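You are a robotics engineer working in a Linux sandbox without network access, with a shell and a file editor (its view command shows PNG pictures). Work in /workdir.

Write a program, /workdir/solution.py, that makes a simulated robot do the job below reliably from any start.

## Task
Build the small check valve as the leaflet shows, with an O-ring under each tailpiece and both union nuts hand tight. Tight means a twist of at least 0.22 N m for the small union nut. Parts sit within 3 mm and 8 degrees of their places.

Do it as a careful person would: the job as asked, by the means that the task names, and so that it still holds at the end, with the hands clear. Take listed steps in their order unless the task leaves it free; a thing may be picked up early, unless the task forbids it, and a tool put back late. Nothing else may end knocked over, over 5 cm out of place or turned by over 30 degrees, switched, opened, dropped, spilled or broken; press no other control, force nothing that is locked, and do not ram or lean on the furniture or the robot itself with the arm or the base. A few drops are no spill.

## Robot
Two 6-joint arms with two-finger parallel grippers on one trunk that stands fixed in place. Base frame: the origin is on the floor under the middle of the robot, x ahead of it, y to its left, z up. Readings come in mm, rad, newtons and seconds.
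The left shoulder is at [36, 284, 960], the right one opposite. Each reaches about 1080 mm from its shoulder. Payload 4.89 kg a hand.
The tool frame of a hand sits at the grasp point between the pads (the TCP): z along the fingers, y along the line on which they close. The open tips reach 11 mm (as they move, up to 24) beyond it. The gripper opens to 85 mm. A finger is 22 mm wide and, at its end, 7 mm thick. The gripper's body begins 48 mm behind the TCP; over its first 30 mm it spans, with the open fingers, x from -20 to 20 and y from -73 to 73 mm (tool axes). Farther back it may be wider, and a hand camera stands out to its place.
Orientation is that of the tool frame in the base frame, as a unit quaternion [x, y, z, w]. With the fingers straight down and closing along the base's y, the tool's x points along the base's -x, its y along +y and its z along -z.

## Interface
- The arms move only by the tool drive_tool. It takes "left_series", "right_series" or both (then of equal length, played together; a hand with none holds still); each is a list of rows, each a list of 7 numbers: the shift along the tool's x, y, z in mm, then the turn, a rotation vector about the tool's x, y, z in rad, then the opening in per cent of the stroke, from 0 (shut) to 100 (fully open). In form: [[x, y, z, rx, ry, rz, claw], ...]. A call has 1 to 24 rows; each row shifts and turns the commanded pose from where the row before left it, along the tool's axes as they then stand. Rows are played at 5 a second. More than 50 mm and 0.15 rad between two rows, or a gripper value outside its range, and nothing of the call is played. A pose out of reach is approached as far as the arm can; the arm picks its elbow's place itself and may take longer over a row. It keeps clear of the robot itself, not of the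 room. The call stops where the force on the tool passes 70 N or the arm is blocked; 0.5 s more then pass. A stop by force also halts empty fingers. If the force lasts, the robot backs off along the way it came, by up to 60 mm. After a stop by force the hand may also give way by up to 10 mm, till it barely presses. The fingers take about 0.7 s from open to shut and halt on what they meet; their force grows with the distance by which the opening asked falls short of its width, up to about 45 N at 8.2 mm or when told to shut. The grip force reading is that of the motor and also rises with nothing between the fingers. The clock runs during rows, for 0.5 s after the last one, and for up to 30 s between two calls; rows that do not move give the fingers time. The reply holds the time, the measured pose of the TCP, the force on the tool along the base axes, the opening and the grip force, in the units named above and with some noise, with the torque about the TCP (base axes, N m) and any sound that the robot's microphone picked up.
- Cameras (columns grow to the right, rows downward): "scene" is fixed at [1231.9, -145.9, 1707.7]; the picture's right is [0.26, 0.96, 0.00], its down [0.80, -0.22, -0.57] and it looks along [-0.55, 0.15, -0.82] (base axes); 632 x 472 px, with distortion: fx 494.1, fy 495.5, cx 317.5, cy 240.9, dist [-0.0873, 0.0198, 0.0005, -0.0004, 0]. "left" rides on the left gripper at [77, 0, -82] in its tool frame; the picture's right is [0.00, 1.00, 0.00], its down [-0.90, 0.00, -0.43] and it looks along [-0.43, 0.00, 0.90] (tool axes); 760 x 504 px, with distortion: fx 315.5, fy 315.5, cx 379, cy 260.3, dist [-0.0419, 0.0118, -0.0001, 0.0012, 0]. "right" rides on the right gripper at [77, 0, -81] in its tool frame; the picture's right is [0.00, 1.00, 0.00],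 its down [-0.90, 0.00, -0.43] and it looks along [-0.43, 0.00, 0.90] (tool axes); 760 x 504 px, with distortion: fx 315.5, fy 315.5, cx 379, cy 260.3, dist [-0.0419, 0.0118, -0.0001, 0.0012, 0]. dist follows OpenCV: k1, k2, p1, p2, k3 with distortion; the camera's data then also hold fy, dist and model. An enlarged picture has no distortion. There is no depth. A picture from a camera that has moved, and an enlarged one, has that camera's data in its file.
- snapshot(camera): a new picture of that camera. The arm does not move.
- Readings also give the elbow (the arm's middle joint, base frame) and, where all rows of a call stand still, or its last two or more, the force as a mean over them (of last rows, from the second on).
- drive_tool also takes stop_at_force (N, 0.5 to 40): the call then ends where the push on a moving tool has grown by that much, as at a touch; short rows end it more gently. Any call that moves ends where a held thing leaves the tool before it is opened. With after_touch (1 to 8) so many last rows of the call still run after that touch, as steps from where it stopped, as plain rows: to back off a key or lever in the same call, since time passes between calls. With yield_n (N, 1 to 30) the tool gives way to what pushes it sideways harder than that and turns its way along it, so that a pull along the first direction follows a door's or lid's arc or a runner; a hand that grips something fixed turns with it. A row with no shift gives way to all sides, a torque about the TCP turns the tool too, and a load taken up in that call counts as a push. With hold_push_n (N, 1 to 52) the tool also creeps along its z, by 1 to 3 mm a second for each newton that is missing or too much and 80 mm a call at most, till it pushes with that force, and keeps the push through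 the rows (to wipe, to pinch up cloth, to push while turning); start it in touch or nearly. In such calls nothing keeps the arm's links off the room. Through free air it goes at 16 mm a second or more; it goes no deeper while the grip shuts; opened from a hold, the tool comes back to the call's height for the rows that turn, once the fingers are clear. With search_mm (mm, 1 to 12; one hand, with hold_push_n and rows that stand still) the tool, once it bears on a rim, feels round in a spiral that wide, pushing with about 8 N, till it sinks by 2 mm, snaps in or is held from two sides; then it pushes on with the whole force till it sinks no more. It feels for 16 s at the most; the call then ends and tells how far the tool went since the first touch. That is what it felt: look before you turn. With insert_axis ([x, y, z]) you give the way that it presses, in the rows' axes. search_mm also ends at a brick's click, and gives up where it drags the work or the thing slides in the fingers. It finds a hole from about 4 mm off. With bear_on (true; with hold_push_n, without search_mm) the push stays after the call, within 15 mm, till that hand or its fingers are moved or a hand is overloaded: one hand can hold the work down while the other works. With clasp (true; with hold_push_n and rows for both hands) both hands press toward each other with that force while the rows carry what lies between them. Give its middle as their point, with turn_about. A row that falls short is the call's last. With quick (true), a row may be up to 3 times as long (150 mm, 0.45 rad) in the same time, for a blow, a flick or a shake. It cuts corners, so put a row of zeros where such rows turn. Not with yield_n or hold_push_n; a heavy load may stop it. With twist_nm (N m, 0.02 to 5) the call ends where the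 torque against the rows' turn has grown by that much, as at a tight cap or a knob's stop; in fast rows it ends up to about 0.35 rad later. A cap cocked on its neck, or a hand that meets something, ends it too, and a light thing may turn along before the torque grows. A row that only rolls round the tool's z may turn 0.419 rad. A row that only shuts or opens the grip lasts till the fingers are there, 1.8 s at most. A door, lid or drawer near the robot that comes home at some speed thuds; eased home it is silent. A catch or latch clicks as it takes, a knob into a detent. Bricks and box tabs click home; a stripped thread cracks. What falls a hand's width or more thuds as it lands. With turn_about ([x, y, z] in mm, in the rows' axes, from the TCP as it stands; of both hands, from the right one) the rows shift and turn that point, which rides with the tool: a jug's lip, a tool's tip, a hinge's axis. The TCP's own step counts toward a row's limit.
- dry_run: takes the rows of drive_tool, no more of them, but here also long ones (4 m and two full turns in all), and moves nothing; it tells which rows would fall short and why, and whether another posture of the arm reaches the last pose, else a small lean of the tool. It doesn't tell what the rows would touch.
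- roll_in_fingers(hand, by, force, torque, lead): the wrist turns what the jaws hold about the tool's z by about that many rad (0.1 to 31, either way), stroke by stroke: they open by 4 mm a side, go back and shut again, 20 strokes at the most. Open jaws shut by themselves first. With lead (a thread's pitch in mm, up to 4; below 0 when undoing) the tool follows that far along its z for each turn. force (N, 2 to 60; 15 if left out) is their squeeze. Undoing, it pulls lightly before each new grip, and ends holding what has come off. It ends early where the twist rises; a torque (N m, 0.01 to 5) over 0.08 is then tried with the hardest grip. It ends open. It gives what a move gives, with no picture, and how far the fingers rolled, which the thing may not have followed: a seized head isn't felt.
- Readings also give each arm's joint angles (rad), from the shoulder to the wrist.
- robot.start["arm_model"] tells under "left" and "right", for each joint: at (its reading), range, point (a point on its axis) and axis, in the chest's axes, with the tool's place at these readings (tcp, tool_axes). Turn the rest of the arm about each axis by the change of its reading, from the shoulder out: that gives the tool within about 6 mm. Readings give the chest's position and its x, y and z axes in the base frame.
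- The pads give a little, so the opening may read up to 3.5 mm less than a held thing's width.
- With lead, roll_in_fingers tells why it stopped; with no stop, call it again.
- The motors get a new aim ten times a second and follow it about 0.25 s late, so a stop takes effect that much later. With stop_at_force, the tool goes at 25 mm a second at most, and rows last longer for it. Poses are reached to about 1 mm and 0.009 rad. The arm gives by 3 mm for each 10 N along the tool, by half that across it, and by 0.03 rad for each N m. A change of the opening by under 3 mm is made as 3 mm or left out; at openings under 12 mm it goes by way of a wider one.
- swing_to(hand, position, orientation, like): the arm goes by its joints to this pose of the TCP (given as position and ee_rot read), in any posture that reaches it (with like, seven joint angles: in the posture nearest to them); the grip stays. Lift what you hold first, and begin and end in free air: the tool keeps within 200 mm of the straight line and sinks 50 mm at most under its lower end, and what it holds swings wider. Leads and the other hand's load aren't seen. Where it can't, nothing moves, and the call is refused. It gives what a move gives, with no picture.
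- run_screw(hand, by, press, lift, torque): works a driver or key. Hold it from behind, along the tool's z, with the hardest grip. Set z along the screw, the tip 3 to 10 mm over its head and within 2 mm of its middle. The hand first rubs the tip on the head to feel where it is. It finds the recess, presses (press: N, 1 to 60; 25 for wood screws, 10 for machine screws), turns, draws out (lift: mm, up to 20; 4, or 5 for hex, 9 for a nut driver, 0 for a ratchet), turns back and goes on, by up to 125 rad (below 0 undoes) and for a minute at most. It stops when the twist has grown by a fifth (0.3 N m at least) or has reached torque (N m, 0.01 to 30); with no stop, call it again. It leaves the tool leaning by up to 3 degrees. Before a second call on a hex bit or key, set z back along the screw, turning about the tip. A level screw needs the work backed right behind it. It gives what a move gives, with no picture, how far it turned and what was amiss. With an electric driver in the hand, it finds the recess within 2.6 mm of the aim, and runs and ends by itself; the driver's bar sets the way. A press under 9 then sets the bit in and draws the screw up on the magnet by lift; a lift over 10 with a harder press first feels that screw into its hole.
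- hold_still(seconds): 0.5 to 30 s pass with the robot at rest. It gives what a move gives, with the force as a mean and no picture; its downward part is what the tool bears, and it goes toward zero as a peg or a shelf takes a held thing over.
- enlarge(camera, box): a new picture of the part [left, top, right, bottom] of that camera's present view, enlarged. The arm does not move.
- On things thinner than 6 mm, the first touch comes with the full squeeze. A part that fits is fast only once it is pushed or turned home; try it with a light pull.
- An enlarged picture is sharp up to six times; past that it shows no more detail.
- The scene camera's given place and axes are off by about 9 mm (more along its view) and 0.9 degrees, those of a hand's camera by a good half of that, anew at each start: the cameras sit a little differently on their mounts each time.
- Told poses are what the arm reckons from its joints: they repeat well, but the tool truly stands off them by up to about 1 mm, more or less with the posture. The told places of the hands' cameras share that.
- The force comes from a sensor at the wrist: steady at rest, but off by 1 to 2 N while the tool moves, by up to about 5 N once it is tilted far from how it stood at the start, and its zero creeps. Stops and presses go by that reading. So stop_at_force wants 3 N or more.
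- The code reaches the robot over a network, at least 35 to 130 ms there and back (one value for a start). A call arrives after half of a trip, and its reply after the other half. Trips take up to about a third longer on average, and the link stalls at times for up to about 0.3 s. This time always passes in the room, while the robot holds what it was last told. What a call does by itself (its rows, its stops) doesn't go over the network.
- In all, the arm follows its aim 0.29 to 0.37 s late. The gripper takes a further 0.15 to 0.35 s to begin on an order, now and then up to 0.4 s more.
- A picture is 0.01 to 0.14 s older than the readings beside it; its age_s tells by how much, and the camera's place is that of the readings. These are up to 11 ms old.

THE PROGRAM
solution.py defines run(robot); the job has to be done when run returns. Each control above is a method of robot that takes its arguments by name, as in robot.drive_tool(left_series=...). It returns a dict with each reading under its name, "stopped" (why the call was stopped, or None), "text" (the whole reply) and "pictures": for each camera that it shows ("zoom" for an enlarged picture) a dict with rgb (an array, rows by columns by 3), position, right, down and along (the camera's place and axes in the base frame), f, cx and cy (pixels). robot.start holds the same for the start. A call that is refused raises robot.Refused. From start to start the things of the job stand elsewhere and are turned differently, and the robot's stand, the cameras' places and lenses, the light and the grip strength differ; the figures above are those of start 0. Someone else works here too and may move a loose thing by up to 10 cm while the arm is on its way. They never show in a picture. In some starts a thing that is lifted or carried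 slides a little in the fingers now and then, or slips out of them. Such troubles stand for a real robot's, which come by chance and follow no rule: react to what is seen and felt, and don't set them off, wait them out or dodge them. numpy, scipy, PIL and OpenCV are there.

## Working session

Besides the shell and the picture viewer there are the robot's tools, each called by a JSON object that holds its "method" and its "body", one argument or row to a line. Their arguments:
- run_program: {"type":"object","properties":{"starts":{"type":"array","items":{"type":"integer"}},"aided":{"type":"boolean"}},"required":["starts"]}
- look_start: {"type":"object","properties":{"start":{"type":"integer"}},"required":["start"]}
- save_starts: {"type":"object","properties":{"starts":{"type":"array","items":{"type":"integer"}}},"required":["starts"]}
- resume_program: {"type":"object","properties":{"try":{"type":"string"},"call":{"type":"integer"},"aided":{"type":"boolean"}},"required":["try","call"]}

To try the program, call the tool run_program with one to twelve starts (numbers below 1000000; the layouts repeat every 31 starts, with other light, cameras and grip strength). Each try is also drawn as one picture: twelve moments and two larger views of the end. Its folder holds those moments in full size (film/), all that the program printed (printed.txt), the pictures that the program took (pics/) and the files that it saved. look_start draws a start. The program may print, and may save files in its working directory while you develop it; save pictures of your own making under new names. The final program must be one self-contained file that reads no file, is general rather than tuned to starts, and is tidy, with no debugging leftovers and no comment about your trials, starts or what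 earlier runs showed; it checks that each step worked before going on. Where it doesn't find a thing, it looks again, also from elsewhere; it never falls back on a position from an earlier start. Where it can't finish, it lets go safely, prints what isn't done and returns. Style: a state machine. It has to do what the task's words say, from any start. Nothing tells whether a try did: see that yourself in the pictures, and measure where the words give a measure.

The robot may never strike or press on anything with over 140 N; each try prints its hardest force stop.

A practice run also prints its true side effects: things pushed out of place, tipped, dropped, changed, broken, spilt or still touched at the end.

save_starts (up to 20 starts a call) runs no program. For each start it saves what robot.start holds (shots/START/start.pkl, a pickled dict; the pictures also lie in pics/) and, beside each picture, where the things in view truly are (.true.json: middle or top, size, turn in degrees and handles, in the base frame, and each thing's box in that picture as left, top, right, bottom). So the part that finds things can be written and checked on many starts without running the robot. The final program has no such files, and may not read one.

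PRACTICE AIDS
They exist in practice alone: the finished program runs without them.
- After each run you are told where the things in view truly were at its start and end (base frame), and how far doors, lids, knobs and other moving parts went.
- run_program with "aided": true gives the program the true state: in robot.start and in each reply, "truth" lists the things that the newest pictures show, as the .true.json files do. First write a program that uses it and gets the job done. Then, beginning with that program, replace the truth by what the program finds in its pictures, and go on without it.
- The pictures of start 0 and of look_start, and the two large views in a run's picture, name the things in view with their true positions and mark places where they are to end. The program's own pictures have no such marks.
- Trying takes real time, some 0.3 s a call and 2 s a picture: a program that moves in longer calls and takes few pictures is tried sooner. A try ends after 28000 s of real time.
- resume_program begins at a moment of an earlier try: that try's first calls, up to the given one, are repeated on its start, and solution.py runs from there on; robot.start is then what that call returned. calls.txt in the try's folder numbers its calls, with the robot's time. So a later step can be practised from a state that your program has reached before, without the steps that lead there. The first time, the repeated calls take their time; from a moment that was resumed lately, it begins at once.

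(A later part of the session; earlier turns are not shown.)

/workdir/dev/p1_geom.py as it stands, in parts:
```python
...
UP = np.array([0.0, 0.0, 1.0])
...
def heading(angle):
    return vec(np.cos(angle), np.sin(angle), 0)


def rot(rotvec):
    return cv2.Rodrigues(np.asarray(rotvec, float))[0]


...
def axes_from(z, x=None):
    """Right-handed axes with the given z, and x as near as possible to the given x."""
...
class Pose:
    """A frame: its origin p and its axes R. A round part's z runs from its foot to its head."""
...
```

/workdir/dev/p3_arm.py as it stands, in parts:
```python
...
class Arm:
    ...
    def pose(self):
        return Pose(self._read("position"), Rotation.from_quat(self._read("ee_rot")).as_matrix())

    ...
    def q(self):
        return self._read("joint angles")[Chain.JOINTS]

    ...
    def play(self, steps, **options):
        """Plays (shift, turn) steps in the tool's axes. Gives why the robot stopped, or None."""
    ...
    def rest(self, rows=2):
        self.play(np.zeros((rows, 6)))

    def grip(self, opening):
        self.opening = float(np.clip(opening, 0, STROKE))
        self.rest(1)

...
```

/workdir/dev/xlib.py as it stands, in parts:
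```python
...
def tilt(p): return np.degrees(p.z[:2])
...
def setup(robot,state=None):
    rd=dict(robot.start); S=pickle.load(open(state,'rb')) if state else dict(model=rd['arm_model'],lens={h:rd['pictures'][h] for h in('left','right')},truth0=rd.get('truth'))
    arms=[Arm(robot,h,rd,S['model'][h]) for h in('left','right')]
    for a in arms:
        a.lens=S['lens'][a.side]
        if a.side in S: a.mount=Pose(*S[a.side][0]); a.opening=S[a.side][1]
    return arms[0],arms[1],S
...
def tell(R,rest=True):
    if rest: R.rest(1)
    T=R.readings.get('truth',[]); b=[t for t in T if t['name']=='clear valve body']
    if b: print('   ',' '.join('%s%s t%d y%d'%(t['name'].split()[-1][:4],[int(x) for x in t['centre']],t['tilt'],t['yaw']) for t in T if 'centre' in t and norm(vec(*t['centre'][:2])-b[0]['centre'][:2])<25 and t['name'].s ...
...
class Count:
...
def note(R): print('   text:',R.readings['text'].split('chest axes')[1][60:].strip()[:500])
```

```bash
cd /workdir; ls; ls dev; ls runs | tail -8; cat dev/mk.sh; wc -l dev/*.py; cat dev/p1_geom.py
```

```text
dev
pics
runs
shots
solution.py
start0
base.py
cal0.py
e1.py
e10.py
e11.py
e12.py
e13.py
e14.py
e2.py
e3.py
e4.py
e5.py
e6.py
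e7.py
e8.py
e9.py
fit0.py
lib.py
meas1.py
meas2.py
meas3.py
meas4.py
mk.sh
mont.py
mv.sh
p1_geom.py
p2_vision.py
p3_arm.py
t_kin.py
xlib.py
017_start4
018_start4
019_start4
020_start4
021_start4
022_start4
023_start4
024_start4
#!/bin/bash
cd /workdir; cat dev/p1_geom.py dev/p2_vision.py dev/p3_arm.py dev/xlib.py "$@" > solution.py; python3 -c "exec(open('solution.py').read())"
   51 dev/base.py
   41 dev/cal0.py
   17 dev/e1.py
   17 dev/e10.py
   13 dev/e11.py
   35 dev/e12.py
   14 dev/e13.py
   28 dev/e14.py
   16 dev/e2.py
   33 dev/e3.py
   25 dev/e4.py
   35 dev/e5.py
   36 dev/e6.py
   31 dev/e7.py
   32 dev/e8.py
   18 dev/e9.py
  121 dev/fit0.py
    1 dev/lib.py
   13 dev/meas1.py
   15 dev/meas2.py
   46 dev/meas3.py
   23 dev/meas4.py
   12 dev/mont.py
  143 dev/p1_geom.py
  290 dev/p2_vision.py
  116 dev/p3_arm.py
   14 dev/t_kin.py
  122 dev/xlib.py
 1358 total
import itertools
from dataclasses import dataclass, field

import cv2
import numpy as np
from scipy.optimize import least_squares
from scipy.spatial.transform import Rotation

# ---------------------------------------------------------------- geometry (mm, rad)

UP = np.array([0.0, 0.0, 1.0])
DEG = np.pi / 180


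def vec(*values):
    return np.array(values, float)


def first(items):
    return items[0]


def norm(v):
    return np.linalg.norm(v, axis=-1)


def unit(v):
    v = np.asarray(v, float)
    return v / np.maximum(norm(v), 1e-12)[..., None]


def heading(angle):
    return vec(np.cos(angle), np.sin(angle), 0)


def rot(rotvec):
    return cv2.Rodrigues(np.asarray(rotvec, float))[0]


def rotvec(matrix):
    return Rotation.from_matrix(matrix).as_rotvec()


def angle_between(a, b):
    return np.arctan2(norm(np.cross(a, b)), np.dot(a, b))


def turn_onto(a, b):
    """The smallest rotation that takes direction a to direction b."""
    return rot(unit(np.cross(a, b)) * angle_between(a, b))


def axes_from(z, x=None):
    """Right-handed axes with the given z, and x as near as possible to the given x."""
    z = unit(z)
    if x is None:
        x = vec(1, 0, 0) if abs(z[0]) < 0.9 else vec(0, 1, 0)
    x = unit(x - z * np.dot(x, z))
    return np.column_stack([x, np.cross(z, x), z])


@dataclass
class Pose:
    """A frame: its origin p and its axes R. A round part's z runs from its foot to its head."""
    p: np.ndarray
    R: np.ndarray

    @property
    def z(self):
        return self.R[:, 2]

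    def __mul__(self, other):
        return Pose(self.at(other.p), self.R @ other.R)

    def at(self, local):
        return self.p + np.asarray(local, float) @ self.R.T

    def local(self, points):
        return (np.asarray(points, float) - self.p) @ self.R

    def inverse(self):
        return Pose(-self.p @ self.R, self.R.T)

    def shifted(self, by):
        return Pose(self.p + by, self.R)

    def turned(self, R, about):
        return Pose(about + R @ (self.p - about), R @ self.R)

    def toward(self, other, share):
        return Pose(self.p + share * (other.p - self.p), self.R @ rot(share * rotvec(self.R.T @ other.R)))


def on_axis(point, axis):
    return Pose(np.asarray(point, float), axes_from(axis))


class Chain:
    """Forward and inverse kinematics of one arm, from the robot's own arm model."""
    JOINTS = [0, 1, 3, 4, 5, 6]

    def __init__(self, model, chest):
        self.q0 = np.array(model["at"])[self.JOINTS]
        self.low, self.high = np.array(model["range"])[self.JOINTS].T
        self.points = chest.at(np.array(model["point"])[self.JOINTS])
        self.axes = unit(np.array(model["axis"])[self.JOINTS] @ chest.R.T)
        self.tool = chest * Pose(np.array(model["tcp"]), Rotation.from_matrix(model["tool_axes"]).as_matrix().T)
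        self.base = self.points[0]

    def forward(self, q):
        """The tool's pose, and a point on and the direction of each joint's axis."""
        R, t = np.eye(3), np.zeros(3)
        points, axes = np.empty((6, 3)), np.empty((6, 3))
        for i in range(6):
            points[i], axes[i] = R @ self.points[i] + t, R @ self.axes[i]
            R = R @ rot(self.axes[i] * (q[i] - self.q0[i]))
            t = points[i] - R @ self.points[i]
        return Pose(t, R) * self.tool, points, axes

    def solve(self, pose, q):
        """Joint angles for the pose in the posture of q, well inside the limits, or None."""
        q = np.array(q, float)
        for _ in range(40):
            tool, points, axes = self.forward(q)
            error = np.r_[(pose.p - tool.p) / 300, rotvec(pose.R @ tool.R.T)]
            if norm(error) < 1e-4:
                q[5] = (q[5] + np.pi) % (2 * np.pi) - np.pi
                inside = np.all((q > self.low + 0.03) & (q < self.high - 0.03))
                return q if inside and q[2] > 0.2 and 0.4 < q[4] < np.pi - 0.4 else None
            J = np.c_[np.cross(axes, tool.p - points) / 300, axes].T
            step = J.T @ np.linalg.solve(J @ J.T + 1e-4 * np.eye(6), error)
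            q += step * min(1, 0.6 / abs(step).max())
            q[2], q[4] = max(q[2], 0.1), np.clip(q[4], 0.2, np.pi - 0.2)
        return None

    def seed(self, pose):
        """Elbow-up joint angles from which the search for this pose converges."""
        reach = pose.p - 240 * pose.z - self.base
        swing = np.arctan2(reach[1], reach[0]) * self.axes[0, 2] - np.arcsin(134 / max(norm(reach[:2]), 140))
        return vec(swing, 0.3, 1.4, 1.7 + np.arccos(np.clip(-pose.z[2], -1, 1)), np.pi / 2, 0)

    def reach(self, pose):
        return self.solve(pose, self.seed(pose))
```

```bash
cd /workdir; cat dev/p2_vision.py; cat dev/p3_arm.py
```

```text
# ---------------------------------------------------------------- shapes of the parts and the hand

class Shape:
    """A turned part. Each outline lists (radius, height[, fillet]) anticlockwise, from the part's foot.

    A tint is a mix of red, green and blue that is stronger in the part than in whatever lies beside it.
    """

    def __init__(self, *outlines, tint=None):
        self.tint = tint
        polygons = [self._rounded(outline) for outline in outlines]
        sides = [np.roll(polygon, -1, 0) - polygon for polygon in polygons]
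        normals = [unit(side[:, ::-1] * (1, -1)) for side in sides]
        self.corners, self.sides, self.after = (np.concatenate(each) for each in (polygons, sides, normals))
        self.before = np.concatenate([np.roll(normal, 1, 0) for normal in normals])
        self.radius, self.height = self.corners.max(0)
        self.middle = vec(0, 0, self.height / 2)
        self.size = np.hypot(2 * self.radius, self.height)
        solid = np.zeros((int(self.height * 10) + 20, int(self.radius * 10) + 10), np.uint8)
        cv2.fillPoly(solid, [np.round((polygon + (0, 1)) * 160).astype(np.int32) for polygon in polygons], 1, shift=4)
        self.solid = cv2.erode(solid, np.ones((5, 5))) > 0

    @staticmethod
    def _rounded(outline):
        points = []
        for i, (r, z, *fillet) in enumerate(outline):
            corner = vec(r, z)
            back, on = (unit(vec(*outline[j % len(outline)][:2]) - corner) for j in (i - 1, i + 1))
            arc = np.linspace(0, np.pi / 2, 7)
            points += ([corner + 0.999 * fillet[0] * (back * (1 - np.sin(t)) + on * (1 - np.cos(t))) for t in arc]
                       if fillet else [corner])
        return np.array(points)

    def edges(self, eye, count=48):
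        """Points, directions and outward normals of the creases and outlines that the eye sees (part's frame)."""
        turn = (np.arange(count) + 0.5) * 2 * np.pi / count
        outward = eye[0] * np.cos(turn) + eye[1] * np.sin(turn) - self.corners[:, :1]
        upward = eye[2] - self.corners[:, 1:]
        a, b = (n[:, :1] * outward + n[:, 1:] * upward for n in (self.before, self.after))
        sharp = ((self.before * self.after).sum(1) < 0.75)[:, None]
        i, j = np.nonzero(((a * b < 0) | (sharp & (a > 0) & (b > 0))) & (self.corners[:, :1] > 0.1))
        places, turns, ways = [self.corners[i]], [turn[j]], [np.c_[-np.sin(turn[j]), np.cos(turn[j]), 0 * j]]
        outs = [self.before[i] + self.after[i]]
        for k in np.nonzero((norm(self.sides) > 3.2) & (abs(self.after[:, 0]) > 0.9))[0]:
            (r, z), side = self.corners[k], self.sides[k]
            cosine = (r - self.after[k, 1] / self.after[k, 0] * (eye[2] - z)) / max(norm(eye[:2]), 1e-6)
            if abs(cosine) < 1:
                n = int(norm(side) / 2)
                for g in np.arctan2(eye[1], eye[0]) + np.arccos(cosine) * vec(1, -1):
                    places.append(self.corners[k] + (np.arange(n)[:, None] + 0.5) / n * side)
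                    turns.append(np.full(n, g))
                    outs.append(np.tile(self.after[k], (n, 1)))
                    ways.append(np.tile(unit(side[0] * heading(g) + side[1] * UP), (n, 1)))
        places, turns, ways, outs = (np.concatenate(each) for each in (places, turns, ways, outs))
        points, outs = (np.c_[v[:, 0] * np.cos(turns), v[:, 0] * np.sin(turns), v[:, 1]] for v in (places, outs))
        sight = points[:, None] + unit(eye - points)[:, None] * np.arange(0.6, self.size, 0.8)[:, None]
        row = np.clip((sight[..., 2] * 10 + 10.5).astype(int), 0, len(self.solid) - 1)
        column = np.minimum((np.hypot(sight[..., 0], sight[..., 1]) * 10 + 0.5).astype(int), self.solid.shape[1] - 1)
        seen = ~self.solid[row, column].any(1)
        return points[seen], ways[seen], outs[seen]


def band(inner, outer, low, high, fillet=None):
    extra = (fillet,) if fillet else ()
    return [(r, z, *extra) for r, z in ((inner, low), (outer, low), (outer, high), (inner, high))]


BLACK, PURPLE, ORANGE = (-0.58, -0.58, -0.58), (-0.3, -1.0, 0.9), (0.8, -0.6, -0.3)
BODY_OUTSIDE = [(19.8, 0), (19.8, 3), (21, 4.5), (21, 12.5), (19.8, 14), (19.8, 17.5, 0.9), (18.3, 17.5, 0.3),
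                (18.3, 22, 0.3), (24, 22, 2), (24, 82, 2), (18.3, 82, 0.3), (18.3, 86.5, 0.3), (19.8, 86.5, 0.9),
                (19.8, 90), (21, 91.5), (21, 99.5), (19.8, 101), (19.8, 104)]
BODY = Shape([(10.5, 0), *BODY_OUTSIDE, (15.6, 104), (15.6, 21, 0.3), (14.4, 21, 0.3), (14.4, 22), (10.5, 22)],
             tint=PURPLE)
CAGE = Shape(band(10.45, 13.92, 0, 5.5), band(6.95, 13.92, 24, 27), band(12.05, 13.92, 45, 50))
BALL = Shape([(0, 0), (11.5, 0, 11.5), (11.5, 23, 11.5), (0, 23)], tint=ORANGE)
SEAL = Shape(band(9.46, 13.92, 0, 5.3, 1.3), tint=BLACK)
CARRIER = Shape([(10.55, 0), (14.3, 0), (15.22, 1.3), (15.22, 26.85), (10.55, 26.85)])
O_RING = Shape(band(16.7, 19.32, 0, 2.62, 1.31), tint=BLACK)
TAILPIECE = Shape([(10.5, 0), (20, 0), (20, 4.7), (17, 4.7), (17, 27), (13.9, 27), (13.5, 7), (10.5, 7)])
NUT = Shape([(22, 0), (25, 0), (25, 24, 2.4), (17.95, 24), (17.95, 19.2), (22, 19.2)])

CAMERA_AXES = axes_from(vec(-0.43, 0, 0.903), vec(0, 1, 0))
CAMERA_MOUNT = Pose(vec(76.6, 0, -82), CAMERA_AXES)
STROKE = 85.0


def fingertip(width):
    """How far the fingertips reach beyond the TCP at this opening."""
    return np.sqrt(57.1 ** 2 - (width / 2 - 5.5) ** 2) - 33.0


def finger_boxes(width):
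    """Lowest and highest corners of boxes round the pads, their backs and their links, in the tool frame."""
    y, z = width / 2, fingertip(width)
    one = np.array([[(-11, y, z - 38), (11, y + 7.5, z)],
                    [(-8, y + 7, z - 40), (8, y + 13.5, z - 6)],
                    [(-19, y, z - 70), (19, y + 35, z - 38)]])
    other = one.copy()
    other[:, :, 1] = -one[:, ::-1, 1]
    return np.concatenate([one, other])


# ---------------------------------------------------------------- pictures

class View:
    """A hand camera's picture, with the pose and the opening of that hand."""

    def __init__(self, picture, tool, mount, width):
        self.rgb, self.tool, self.width = picture["rgb"], tool, width
        self.camera = tool * mount
        self.focal = vec(picture["f"], picture.get("fy", picture["f"]))
        self.centre = vec(picture["cx"], picture["cy"])
        self.dist = np.array(picture.get("dist", np.zeros(5)), float)
        self.image = cv2.GaussianBlur(self.rgb.astype(np.float32), (0, 0), 0.9)
        self.image *= 170 / np.percentile(self.image[::8, ::8], 90)
        self.extent = vec(*self.rgb.shape[1::-1])
        self._orientation = {}

    def project(self, points, camera=None):
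        q = (camera or self.camera).local(points)
        x, y = q[..., 0] / q[..., 2], q[..., 1] / q[..., 2]
        k1, k2, p1, p2, k3 = self.dist
        r = x * x + y * y
        gain = 1 + r * (k1 + r * (k2 + r * k3))
        bent = [x * gain + 2 * p1 * x * y + p2 * (r + 2 * x * x), y * gain + p1 * (r + 2 * y * y) + 2 * p2 * x * y]
        return np.stack(bent, -1) * self.focal + self.centre

    def scale(self, point):
        """Pixels per mm at that point."""
        return self.focal[0] / self.camera.local(point)[2]

    def shows(self, points):
        """Which points lie in the picture and not behind a finger."""
        pixels = self.project(points)
        inside = np.all((pixels > 2) & (pixels < self.extent - 3), -1) & (self.camera.local(points)[..., 2] > 20)
        eye, ends = self.tool.local(self.camera.p), self.tool.local(points)
        for box in finger_boxes(self.width) + vec(-0.4, 0.4)[:, None]:
            shares = np.sort((box - eye) / (ends - eye + 1e-9)[..., None, :], -2)
            enter, leave = shares[..., 0, :].max(-1), shares[..., 1, :].min(-1)
            inside &= (enter > leave) | (enter > 1)
        return inside

    def colours(self, pixels):
        flat = pixels.reshape(-1, pixels.shape[-2], 2).astype(np.float32)
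        found = cv2.remap(self.image, flat[..., 0], flat[..., 1], cv2.INTER_CUBIC, borderMode=cv2.BORDER_REPLICATE)
        return found.reshape(pixels.shape[:-1] + (3,))

    def outline(self, shape, pose, count=48):
        """The part's edges in this picture: points in the part's frame, their pixels and their normals."""
        edges = shape.edges(pose.local(self.camera.p), count)
        shown = self.shows(pose.at(edges[0]))
        points, ways, outs = (each[shown] for each in edges)
        pixels = self.project(pose.at(points))
        along, outward = (self.project(pose.at(points + 0.05 * each)) - pixels for each in (ways, outs))
        normals = unit(along)[:, ::-1] * (-1, 1)
        return points, pixels, normals * np.where((normals * outward).sum(1) < 0, -1, 1)[:, None]

    def nearest_edges(self, pixels, normals, reach, tint):
        """Offset and strength of the best edge along each normal."""
        steps = np.arange(-np.ceil(reach) - 1, np.ceil(reach) + 1.01, 0.5)
        line = pixels[:, None] + steps[:, None] * normals[:, None]
        along = (normals[:, ::-1] * (-1, 1))[:, None]
        profile = sum(self.colours(line + k * along) for k in (-3, -1.5, 0, 1.5, 3)) / 5
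        change = 2 * np.gradient(profile, axis=1)
        slope = np.maximum(-change @ tint, 0) if tint else norm(change)
        peak = (slope[:, 1:-1] >= slope[:, :-2]) & (slope[:, 1:-1] >= slope[:, 2:])
        merit = peak * np.sqrt(slope[:, 1:-1]) * np.exp(-(steps[1:-1] / reach) ** 2)
        best = 1 + merit.argmax(1)
        a, b, c = (slope[np.arange(len(pixels)), best + k] for k in (-1, 0, 1))
        return steps[best] + 0.25 * np.clip((a - c) / np.minimum(a - 2 * b + c, -1e-6), -1, 1), b * peak.any(1)

    def orientation(self, shrink, tint):
        """Edge directions in the shrunk picture, as long as the edge is clear; doubled angles without a tint."""
        if (shrink, tint) not in self._orientation:
            small = cv2.resize(self.image, None, fx=1 / shrink, fy=1 / shrink, interpolation=cv2.INTER_AREA)
            gx, gy = (cv2.Sobel(small, -1, *order) / 8 for order in ((1, 0), (0, 1)))
            if tint:
                ways = -np.dstack([gx @ tint, gy @ tint]).astype(np.float32)
            else:
                ways = np.dstack([(gx * gx - gy * gy).sum(2), 2 * (gx * gy).sum(2)])
            ways /= norm(ways)[..., None] + (6 if tint else 12)
            self._orientation[shrink, tint] = cv2.GaussianBlur(ways, (0, 0), 0.7)
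        return self._orientation[shrink, tint]

    def creases(self):
        """Doubled edge angles, weighted by how far each edge stands out from its surroundings."""
        gx, gy = (cv2.Sobel(self.image, -1, *order) / 8 for order in ((1, 0), (0, 1)))
        doubled = np.dstack([(gx * gx - gy * gy).sum(2), 2 * (gx * gy).sum(2)])
        strength = np.sqrt(norm(doubled))
        return (unit(doubled) * (strength / (cv2.GaussianBlur(strength, (0, 0), 3) + 1))[..., None]).astype(np.float32)


def slide(shape, view, pose, radius, grain=0.5):
    """Moves the pose across the line of sight to where the picture's edges agree best. Gives (merit, pose)."""
    middle = pose.at(shape.middle)
    points, pixels, normals = view.outline(shape, pose, 36)
    if len(points) < 20:
        return 0.0, pose
    shrink = max(1, round(view.scale(middle) * grain))
    reach = int(radius * view.scale(middle) / shrink) + 1
    field_ = view.orientation(shrink, shape.tint)
    cells = np.round((pixels + 0.5) / shrink - 0.5).astype(int)
    low, high = cells.min(0), cells.max(0)
    stencil = np.zeros((*(high - low + 1)[::-1], 2), np.float32)
    doubled = np.c_[normals[:, 0] ** 2 - normals[:, 1] ** 2, 2 * normals[:, 0] * normals[:, 1]]
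    np.add.at(stencil, tuple((cells - low).T[::-1]), (normals if shape.tint else doubled) / len(points))
    window = cv2.warpAffine(field_, np.float32([[1, 0, reach - low[0]], [0, 1, reach - low[1]]]),
                            tuple(int(n) for n in high - low + 1 + 2 * reach), flags=cv2.INTER_NEAREST)
    _, merit, _, spot = cv2.minMaxLoc(cv2.matchTemplate(window, stencil, cv2.TM_CCORR))
    return merit, pose.shifted(view.camera.R[:, :2] @ (vec(*spot) - reach) * shrink / view.scale(middle))


def nudged(pose, shape, x):
    """The pose shifted by x[:3] and tipped about the part's middle, so far that 20 mm away it moves by x[3:]."""
    return pose.turned(rot(pose.R[:, :2] @ x[3:] / 20), pose.at(shape.middle)).shifted(x[:3])


def fit(shape, views, pose, reaches=(2, 1.2, 0.7, 0.4, 0.3), firmness=(0.03, 0.03)):
    """Draws the part's edges onto those of the pictures. Gives (share of edges found, pose)."""
    share = 0.0
    for reach in reaches:
        slopes, misses, weights = [], [], []
        for view in views:
            points, pixels, normals = view.outline(shape, pose)
            if len(points) < 10:
                continue
            scale = view.scale(pose.at(shape.middle))
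            offsets, strengths = view.nearest_edges(pixels, normals, max(2, reach * scale), shape.tint)
            moved = [view.project(nudged(pose, shape, 0.01 * x).at(points)) for x in np.eye(5)]
            slopes.append(((np.array(moved) - pixels) * normals).sum(2).T * 100 / scale)
            misses.append(offsets / scale)
            weights.append(np.clip((strengths - 1) / 4, 0, 1))
        if not slopes:
            return 0.0, pose
        slopes, misses, weights = (np.concatenate(each) for each in (slopes, misses, weights))
        x, spread = np.zeros(5), reach
        for _ in range(8):
            trust = weights / (1 + ((misses - slopes @ x) / spread) ** 2)
            stiffness = slopes.T @ (trust[:, None] * slopes) + np.diag(np.repeat(firmness, (3, 2)))
            x, spread = np.linalg.solve(stiffness, slopes.T @ (trust * misses)), max(0.25 * reach, 0.6 * spread)
        pose = nudged(pose, shape, x)
        share = np.mean(np.minimum(2 * weights, 1) * (abs(misses - slopes @ x) < 0.25))
    return share, pose


def locate(shape, view, pose, radius, depths=(0,), **options):
    """Looks for the part within radius of the pose, also that much nearer or farther, and fits it."""
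    sight = unit(pose.at(shape.middle) - view.camera.p)
    starts = sorted((slide(shape, view, pose.shifted(depth * sight), radius) for depth in depths), key=first)
    return max((fit(shape, [view], start, **options) for _, start in starts[-2:]), key=first)


def triangulate(eyes, points, slack=0.02):
    """The point nearest to all sight lines; along each line its own guess counts a little."""
    holds = [np.eye(3) - (1 - slack) * np.outer(*[unit(point - eye)] * 2) for eye, point in zip(eyes, points)]
    return np.linalg.solve(sum(holds), sum(hold @ point for hold, point in zip(holds, points)))


def find_circles(views, circles, centre, span):
    """The centre, within span, of these level (radius, height) circles. Gives (merit, centre).

    Clear plastic is full of mirrored edges; only its true creases are whole circles in every picture.
    """
    turn = np.arange(72) * np.pi / 36
    ring = np.c_[np.cos(turn), np.sin(turn), 0 * turn]
    points = np.concatenate([r * ring + z * UP for r, z in circles])
    ways = np.tile(np.cross(UP, ring), (len(circles), 1))
    fields = [view.creases() for view in views]
    span, step = np.asarray(span, float), 0.2
    for _ in range(3):
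        offsets = np.array(list(itertools.product(*(step * np.arange(-n, n + 1) for n in np.round(span / step)))))
        merit = np.zeros(len(offsets))
        for view, creases in zip(views, fields):
            shown = view.shows(centre + points)
            if shown.sum() < 20:
                continue
            seen = centre + points[shown]
            pixels = view.project(seen)
            slopes = np.array([view.project(seen + each) - pixels for each in np.eye(3)], np.float32)
            along = unit(view.project(seen + 0.05 * ways[shown]) - pixels)
            doubled = np.c_[along[:, 1] ** 2 - along[:, 0] ** 2, -2 * along[:, 0] * along[:, 1]].astype(np.float32)
            for part in np.array_split(np.arange(len(offsets)), len(offsets) // 5000 + 1):
                spots = (pixels + np.tensordot(offsets[part], slopes, 1)).astype(np.float32)
                found = cv2.remap(creases, spots[..., 0], spots[..., 1], cv2.INTER_LINEAR)
                merit[part] += np.tensordot(found, doubled, 2) / len(seen) / len(views)
        centre = centre + offsets[merit.argmax()]
        span, step = np.minimum(span, 2 * step), step / 2
    return merit.max(), centre


# ---------------------------------------------------------------- one arm

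class Blocked(Exception):
    """A move through free air did not go through."""


class Arm:
    """Motion, grip and camera of one hand. Both arms share one dict of readings."""

    def __init__(self, robot, side, readings, model):
        self.robot, self.side, self.readings = robot, side, readings
        self.chain = Chain(model, Pose(vec(*readings["chest position"]), np.array(readings["chest axes"]).T))
        self.mount = CAMERA_MOUNT
        self.opening = min(self.width, STROKE)
        self.aim = self.pose

    def _read(self, name):
        return np.array(self.readings[f"{self.side}_{name}"], float)

    @property
    def pose(self):
        return Pose(self._read("position"), Rotation.from_quat(self._read("ee_rot")).as_matrix())

    @property
    def q(self):
        return self._read("joint angles")[Chain.JOINTS]

    @property
    def width(self):
        return float(self._read("width"))

    @property
    def squeeze(self):
        return float(self._read("grasp_force"))

    @property
    def force(self):
        return self._read("force")

    @property
    def moment(self):
        return self._read("moment")

    def play(self, steps, **options):
        """Plays (shift, turn) steps in the tool's axes. Gives why the robot stopped, or None."""
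        rows = [[*map(float, step), float(np.clip(100 * self.opening / STROKE, 0, 100))] for step in steps]
        for first in range(0, len(rows), 24):
            reply = self.robot.drive_tool(**{f"{self.side}_series": rows[first:first + 24]}, **options)
            self.readings.update(reply)
            if reply["stopped"]:
                self.aim = self.pose
                return reply["stopped"]
        return None

    def follow(self, poses, speed=150.0, spin=0.6, **options):
        """Goes through the poses at the given mm/s and rad/s."""
        steps, last = [], self.aim
        for pose in poses:
            count = int(max(norm(pose.p - last.p) / speed, norm(rotvec(last.R.T @ pose.R)) / spin) * 5) + 1
            for a, b in itertools.pairwise(last.toward(pose, k / count) for k in range(count + 1)):
                steps.append(np.r_[a.local(b.p), rotvec(a.R.T @ b.R)])
            last = pose
        self.aim = last
        stopped = self.play(steps, **options)
        self.aim = self.aim.toward(self.pose, 1.0 if norm(self.aim.p - self.pose.p) > 1.5 else 0.25)
        return stopped

    def move(self, *poses, speed=150.0, exact=False):
        """A move through free air; an exact one is corrected till the reading agrees."""
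        stopped = self.follow(poses, speed)
        for _ in range(4 if exact else 0):
            if stopped or norm(self.pose.p - poses[-1].p) < 0.7:
                break
            stopped = self.follow(poses[-1:], speed)
        if stopped or norm(self.pose.p - poses[-1].p) > 8:
            raise Blocked(f"the {self.side} arm was stopped: {stopped}")

    def swing(self, q):
        """Goes to these joint angles along a straight line in joint space."""
        start = self.q
        count = int(abs(q - start).max() / 0.1) + 1
        poses = [self.chain.forward(start + (q - start) * k / count)[0] for k in range(1, count + 1)]
        self.move(*poses, speed=240)

    def rest(self, rows=2):
        self.play(np.zeros((rows, 6)))

    def grip(self, opening):
        self.opening = float(np.clip(opening, 0, STROKE))
        self.rest(1)

    def look(self, point=None, radius=None):
        """A picture of all that the camera sees, or an enlarged one of the surroundings of a point."""
        if point is None:
            picture = self.robot.snapshot(camera=self.side)["pictures"][self.side]
            self.lens = picture
        else:
            whole = View(self.lens, self.pose, self.mount, self.width)
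            half = vec(whole.extent[0] / whole.extent[1], 1) * np.clip(1.1 * radius * whole.scale(point), 42, 245)
            low = np.clip(whole.project(point) - half, 0, whole.extent - 2 * half)
            picture = self.robot.enlarge(camera=self.side, box=[*map(float, low), *map(float, low + 2 * half)])
            picture = picture["pictures"]["zoom"]
        axes = Rotation.from_matrix(np.column_stack([picture[k] for k in ("right", "down", "along")])).as_matrix()
        return View(picture, Pose(self.pose.p, axes @ CAMERA_AXES.T), self.mount, self.width)

    def aiming(self, point, sight, distance, top):
        """The tool's pose with the camera looking along sight at the point, the picture's top toward top."""
        camera = Pose(point - distance * unit(sight), axes_from(sight, np.cross(sight, top)))
        return camera * self.mount.inverse()


def tool_down(point, yaw=0.0):
    """The tool pointing down; at yaw 0 the camera is on the robot's side and the fingers close along y."""
    return Pose(np.asarray(point, float), axes_from(-UP, -heading(yaw)))
```

```bash
cd /workdir; cat dev/xlib.py; cat dev/e14.py; cat runs/024*/printed.txt | tail -30; tail -8 runs/024*/calls.txt
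```

```text
import pickle, time, os
from PIL import Image
np.set_printoptions(precision=2, suppress=True, linewidth=170)
MODEL=None
def truth(r,name): return [t for t in r['truth'] if t['name']==name]
def say(a,tag=''):
    print(tag,a.side,'t',a.readings['t'],'p',a.pose.p,'F',a.force,'M',a.moment,'w',a.width,'g',a.squeeze)
def overlay(view,*pairs):
    im=(255*(view.rgb/255.)**.75).astype('uint8')
    for shape,pose in pairs:
        for u in view.outline(shape,pose,60)[1]: cv2.circle(im,tuple(int(x) for x in np.round(u*16)),16,(0,255,0),-1,cv2.LINE_AA,4)
    return im
_n=[0]
def dump(name,view,*pairs):
    _n[0]+=1; Image.fromarray(overlay(view,*pairs)).save('v%03d_%s.jpg'%(_n[0],name),quality=90)
    pickle.dump(dict(rgb=view.rgb,tool=(view.tool.p,view.tool.R),camera=(view.camera.p,view.camera.R),width=view.width,focal=view.focal,centre=view.centre,dist=view.dist,poses=[(p.p,p.R) for s,p in pairs]),open('v%03d_%s.pkl'%(_n[0],name),'wb'))
def undump(path):
    d=pickle.load(open(path,'rb')); tool=Pose(*d['tool'])
    v=View(dict(rgb=d['rgb'],f=d['focal'][0],fy=d['focal'][1],cx=d['centre'][0],cy=d['centre'][1],dist=d['dist']),tool,tool.inverse()*Pose(*d['camera']),d['width'])
    return v,[Pose(*p) for p in d['poses']]
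def tile(ims,cols,w,path='/tmp/a.png'):
    h=int(w*ims[0].shape[0]/ims[0].shape[1]); out=np.zeros((h*((len(ims)+cols-1)//cols),w*cols,3),'uint8')
    for i,m in enumerate(ims): out[i//cols*h:(i//cols+1)*h,i%cols*w:(i%cols+1)*w]=cv2.resize(m,(w,h),interpolation=cv2.INTER_AREA)
    Image.fromarray(out).save(path)
def tilt(p): return np.degrees(p.z[:2])
def calibrate(arm,rings):
    mid=np.mean([r.p for r in rings],0); seen=[]
    poses=[tool_down(mid+UP*h-(.476*(h+82)-76.6)*heading(y),y) for y,h in ((0,240),(1.4,135),(0,70),(-1.4,135))]+[arm.aiming(mid,s,d,vec(-1,0,0)) for s,d in(((-.15,0,-1),240),((.75,0,-.65),260))]
    for pose in poses:
        q=arm.chain.reach(pose)
        if q is None: print('skip'); continue
        arm.swing(q); arm.rest(1); v=arm.look(mid,72)
        for i,r in enumerate(rings):
            s,p=locate(O_RING,v,r,14,(-21,-14,-7,0,7,14,21),firmness=(.003,1e3))
            if s>.6: seen.append((v,i,p))
            else: print('ring lost',s)
    def res(x):
        mount=CAMERA_MOUNT*Pose(x[:3],rot(x[3:6]/200)); out=[x[:6]*.01]
        for v,i,p in seen:
            a=v.camera.local(p.p); b=(v.tool*mount).local(x[6+3*i:9+3*i]); d=b-a; u=unit(a)
            out.append(d-.6*u*(d@u))
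        return np.concatenate(out)
    s=least_squares(res,np.r_[np.zeros(6),rings[0].p,rings[1].p]); x=s.x
    print(arm.side,'calib',x[:3],np.degrees(x[3:6]/200),x[6:],'rms',np.sqrt(np.mean(s.fun[6:]**2)),len(seen))
    arm.mount=CAMERA_MOUNT*Pose(x[:3],rot(x[3:6]/200))
    return [on_axis(x[6:9],UP),on_axis(x[9:12],UP)]
def setup(robot,state=None):
    rd=dict(robot.start); S=pickle.load(open(state,'rb')) if state else dict(model=rd['arm_model'],lens={h:rd['pictures'][h] for h in('left','right')},truth0=rd.get('truth'))
    arms=[Arm(robot,h,rd,S['model'][h]) for h in('left','right')]
    for a in arms:
        a.lens=S['lens'][a.side]
        if a.side in S: a.mount=Pose(*S[a.side][0]); a.opening=S[a.side][1]
    return arms[0],arms[1],S
def save(S,*arms,name='state.pkl'):
    for a in arms: S[a.side]=((a.mount.p,a.mount.R),a.opening)
    pickle.dump(S,open(name,'wb'))
def goto(arm,pose):
    q=arm.chain.reach(pose); assert q is not None,('unreachable',pose.p,pose.z); arm.swing(q)
def tr(S,name): return [vec(*t['centre']) for t in S['truth0'] if t['name']==name]

def loadview(path,mount=CAMERA_MOUNT,width=85):
    import json
    d=json.load(open(path.replace('.png','.json'))); d['rgb']=np.array(Image.open(path).convert('RGB'))
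    C=Pose(vec(*d['position']),Rotation.from_matrix(np.column_stack([d[k] for k in('right','down','along')])).as_matrix())
    return View(d,C*CAMERA_MOUNT.inverse(),mount,width)

def see(R,shape,guess,name,yaw=0.,d=235):
    mid=guess.at(shape.middle); vs=[]
    for sight in ((.45,.45,-.8),(.45,-.45,-.8)):
        s=rot(UP*yaw)@vec(*sight); pose=R.aiming(mid,s,d,-unit(s*(1,1,0)))
        if R.chain.reach(pose) is None: continue
        goto(R,pose); R.rest(1); vs.append(R.look(mid,shape.size/2+10))
    ps=[locate(shape,v,guess,5,(-3,0,3))[1] for v in vs]; c=triangulate([v.camera.p for v in vs],[p.at(shape.middle) for p in ps]); print('   singles',[p.at(shape.middle)-c for p in ps]); p=ps[0].shifted(c-ps[0].at(shape.middle)); s,p=fit(shape,vs,p)
    print(name,'share %.2f'%s,len(vs),p.at(shape.middle),tilt(p),'guess',mid)
    for v in vs: dump(name,v,(shape,p))
    return p
def inhand(R,shape,held,name):
    p=R.pose*held; v=R.look(p.at(shape.middle),shape.size/2+5); s,p=locate(shape,v,p,4); dump('hand_'+name,v,(shape,p)); h=v.tool.inverse()*p
    print(' in hand',name,'share %.2f'%s,h.at(shape.middle),np.degrees(h.z[:2]),'expected',held.at(shape.middle),np.degrees(held.z[:2]),'w',R.width,'g',R.squeeze); return h
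def pick(R,shape,p,tipz,w,close,yaw,name,lean=0.,vision=True):
    z=rot(axes_from(-p.z,-heading(yaw))[:,1]*lean)@-p.z
    g=Pose(p.at(tipz*UP)-z*fingertip(w),axes_from(z,-heading(yaw)))
    goto(R,g.shifted(-z*50)); R.grip(min(85,w+14)); R.move(g.shifted(-z*25),exact=True); R.move(g,speed=50,exact=True)
    R.grip(close); say(R,' gripped'); held=R.pose.inverse()*p
    R.move(g.shifted(UP*50),speed=60)
    h=inhand(R,shape,held,name)
    return h if vision else Pose(held.p*(1,0,1),held.R)
def over(R,held,target,yaw):
    t=Pose(target.p,axes_from(target.z,heading(yaw))); h=Pose(held.p,axes_from(held.z,vec(-1,0,0)))
    return t*h.inverse()

INLET=[(15.67,-.65),(16.05,0),(19.83,0),(20.27,-.6)]; OUTLET=[(10.5,0),(16.05,0),(19.83,0),(20.27,-.6)]
def peek(R,top,name,yaw=0.,shapes=(),sight=(0,0,-1),d=175,radius=30):
    for dy in (0,1.57,-1.57,2.3,-2.3,3.14):
        t=R.aiming(top,rot(UP*yaw)@vec(*sight),d,-heading(yaw+dy))
        if R.chain.reach(t) is not None: break
    goto(R,t); R.move(t,exact=True); R.rest(1); v=R.look(top,radius); dump(name,v); return v
def tell(R,rest=True):
    if rest: R.rest(1)
    T=R.readings.get('truth',[]); b=[t for t in T if t['name']=='clear valve body']
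    if b: print('   ',' '.join('%s%s t%d y%d'%(t['name'].split()[-1][:4],[int(x) for x in t['centre']],t['tilt'],t['yaw']) for t in T if 'centre' in t and norm(vec(*t['centre'][:2])-b[0]['centre'][:2])<25 and t['name'].split()[-1] in('body','tailpiece','nut','o-ring')))
def mouth(R,top,circles,yaw,n=3,span=(2.5,2.5,2.5),gap=45,back=30):
    vs=[]
    for y in yaw+vec(-1.2,1.2,0)[3-n:]:
        t=tool_down(top+UP*(gap+20)+back*heading(y),y); goto(R,t); R.rest(1); vs.append(R.look(top,26)); dump('mouth',vs[-1])
    m,c=find_circles(vs,circles,top,span); print(' mouth %.2f'%m,c,[find_circles([v],circles,c,(1.5,1.5,0))[1][:2]-c[:2] for v in vs]); return c

class Count:
    verbose=True; known=('left joints allow','right joints allow','t:','left_','right_','chest','truth')
    def __init__(s,r): s.r=r; s.n=0; s.start=r.start; s.Refused=r.Refused
    def __getattr__(s,k):
        f=getattr(s.r,k)
        def g(**kw):
            s.n+=1; r=f(**kw)
            if r.get('stopped'): print('   !! call',s.n,'t',r.get('t'),r['stopped'][:150])
            elif k=='drive_tool' and s.verbose:
                t=r['text']; extra=[l for l in t.split('\n') if not any(l.startswith(w) for w in s.known)]
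                if extra: print('   ?? call',s.n,' | '.join(extra)[:400])
            return r
        return g
def note(R): print('   text:',R.readings['text'].split('chest axes')[1][60:].strip()[:500])
def side(point,yaw,pitch,up): return Pose(point,axes_from(heading(yaw)*np.cos(pitch)-UP*np.sin(pitch),UP*up))
def run(robot):
    robot=Count(robot); L,R,S=setup(robot,'/workdir/runs/021_start4/nut_on.pkl'); A=L; H=R; top=S['top']; h=Pose(*S['h'])
    def mark(name): A.rest(1); S['top']=top; print('== mark',name,robot.n+276); save(S,L,R,name=name+'.pkl')
    def st(tag): print(tag,'t',A.readings['t'],'z %.1f'%((A.pose*h).p-top)[2],'q6 %.2f'%A.q[5],A.force,A.moment,A.width,'H',H.force,H.moment); tell(A,False)
    def roll(X,by,rate=.4,**o):
        n=int(abs(by)/rate)+1; X.aim=Pose(X.aim.p,X.aim.R@rot(UP*by)); s=X.play([[0,0,0,0,0,by/n]]*n,**o)
        if o: X.aim=X.pose
        return s
    for k in range(3):
        if k:
            z=A.pose.p[2]; A.grip(60); A.move(Pose(vec(*top[:2],z),axes_from(-UP,A.pose.R[:,0]))); roll(A,A.q[5]-2.8); A.grip(0)
        A.play(np.zeros((3,6)),hold_push_n=20); roll(A,A.q[5]+2.8,hold_push_n=20); st('stroke')
    z=A.pose.p[2]; A.grip(60); A.move(tool_down(vec(*top[:2],z),-2.)); A.move(tool_down(vec(*top[:2],z),-.5),exact=True); A.grip(0); st('regrip'); mark('rundown')
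    body=A.pose.inverse()*on_axis(top-104.5*UP,UP)
    A.move(A.pose.shifted(UP*60),speed=50); st('lifted')
    station=on_axis(vec(620,40,1010-52),UP); goto(A,over(A,body,station,-.5)); b=A.pose*body
    g=side(b.at(52*UP),40*DEG,0,-1); g=g.shifted(-g.z*6)
    H.grip(75); goto(H,g.shifted(-g.z*70)); dump('h',H.look(g.p,80)); H.move(g,speed=50,exact=True); H.grip(0); say(H); st('held'); dump('h',H.look(g.p,80))
    hb=H.pose.inverse()*b; S['hb']=(hb.p,hb.R); mark('held'); top=b.at(104.5*UP)
    for k in range(3):
        z=A.pose.p[2]; A.grip(60); A.move(Pose(vec(*top[:2],z),axes_from(-UP,A.pose.R[:,0]))); roll(A,A.q[5]-2.8); A.grip(0); st('gripped')
        for j in range(10):
            stop=A.play([[0,0,.1*3/2/np.pi,0,0,.1]]*5,twist_nm=.3); st('  turn')
            if stop or A.moment[2]>.3: break
        A.aim=A.pose
        if stop or A.moment[2]>.3: break
    A.rest(5); st('rest'); A.grip(60); st('open'); dump('h',H.look(g.p,80)); mark('tight')
stroke t 404.5 z -5.2 q6 -2.79 [-3.8  1.4 19.4] [0.03 0.03 0.05] 51.8 H [ 0.  -0.1 -0.3] [0.02 0.01 0.  ]
    body[715, 62, 824] t0 y77 tail[715, 62, 890] t0 y-92 nut[716, 62, 883] t1 y-29
Traceback (most recent call last):
  File "solution.py", line 683, in run
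    z=A.pose.p[2]; A.grip(60); A.move(Pose(vec(*top[:2],z),axes_from(-UP,A.pose.R[:,0]))); roll(A,A.q[5]-2.8); A.grip(0)
                               ~~~~~~^^^^^^^^^^^^^^^^^^^^^^^^^^^^^^^^^^^^^^^^^^^^^^^^^^^^
  File "solution.py", line 511, in move
    raise Blocked(f"the {self.side} arm was stopped: {stopped}")
<run_path>.Blocked: the left arm was stopped: None
273 398.4 s drive_tool
274 399.8 s drive_tool
275 399.9 s enlarge
276 400.8 s drive_tool
277 402.2 s drive_tool
278 404.5 s drive_tool
279 406.1 s drive_tool
280 407.0 s drive_tool
```

```bash
cd /workdir; cat > dev/e15.py <<'EOF'
def side(point,yaw,pitch,up): return Pose(point,axes_from(heading(yaw)*np.cos(pitch)-UP*np.sin(pitch),UP*up))
def run(robot):
    robot=Count(robot); L,R,S=setup(robot,'/workdir/runs/021_start4/nut_on.pkl'); A=L; H=R; top=S['top']; h=Pose(*S['h'])
    def st(tag): print(tag,'t',A.readings['t'],'p',A.pose.p-top,'tilt',tilt(A.pose),'q6 %.2f'%A.q[5],A.force,A.moment,A.width); tell(A,False)
    def roll(X,by,rate=.4,**o):
        n=int(abs(by)/rate)+1; X.aim=Pose(X.aim.p,X.aim.R@rot(UP*by)); s=X.play([[0,0,0,0,0,by/n]]*n,**o)
        if o: X.aim=X.pose
        return s
    st('start')
    A.play(np.zeros((3,6)),hold_push_n=20); st('push'); note(A); roll(A,A.q[5]+2.8,hold_push_n=20); st('stroke'); note(A)
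    A.rest(3); st('rest')
    A.grip(60); st('open'); note(A)
    A.rest(3); st('rest')
    A.play([[0,0,0,0,0,-.4]]*13); st('back')
    A.grip(0); st('shut')
    A.play([[0,0,0,0,0,.4]]*13,hold_push_n=20); st('stroke'); note(A)
    A.rest(3); st('rest')
EOF
dev/mk.sh dev/e15.py
```

```text
(no output)
```

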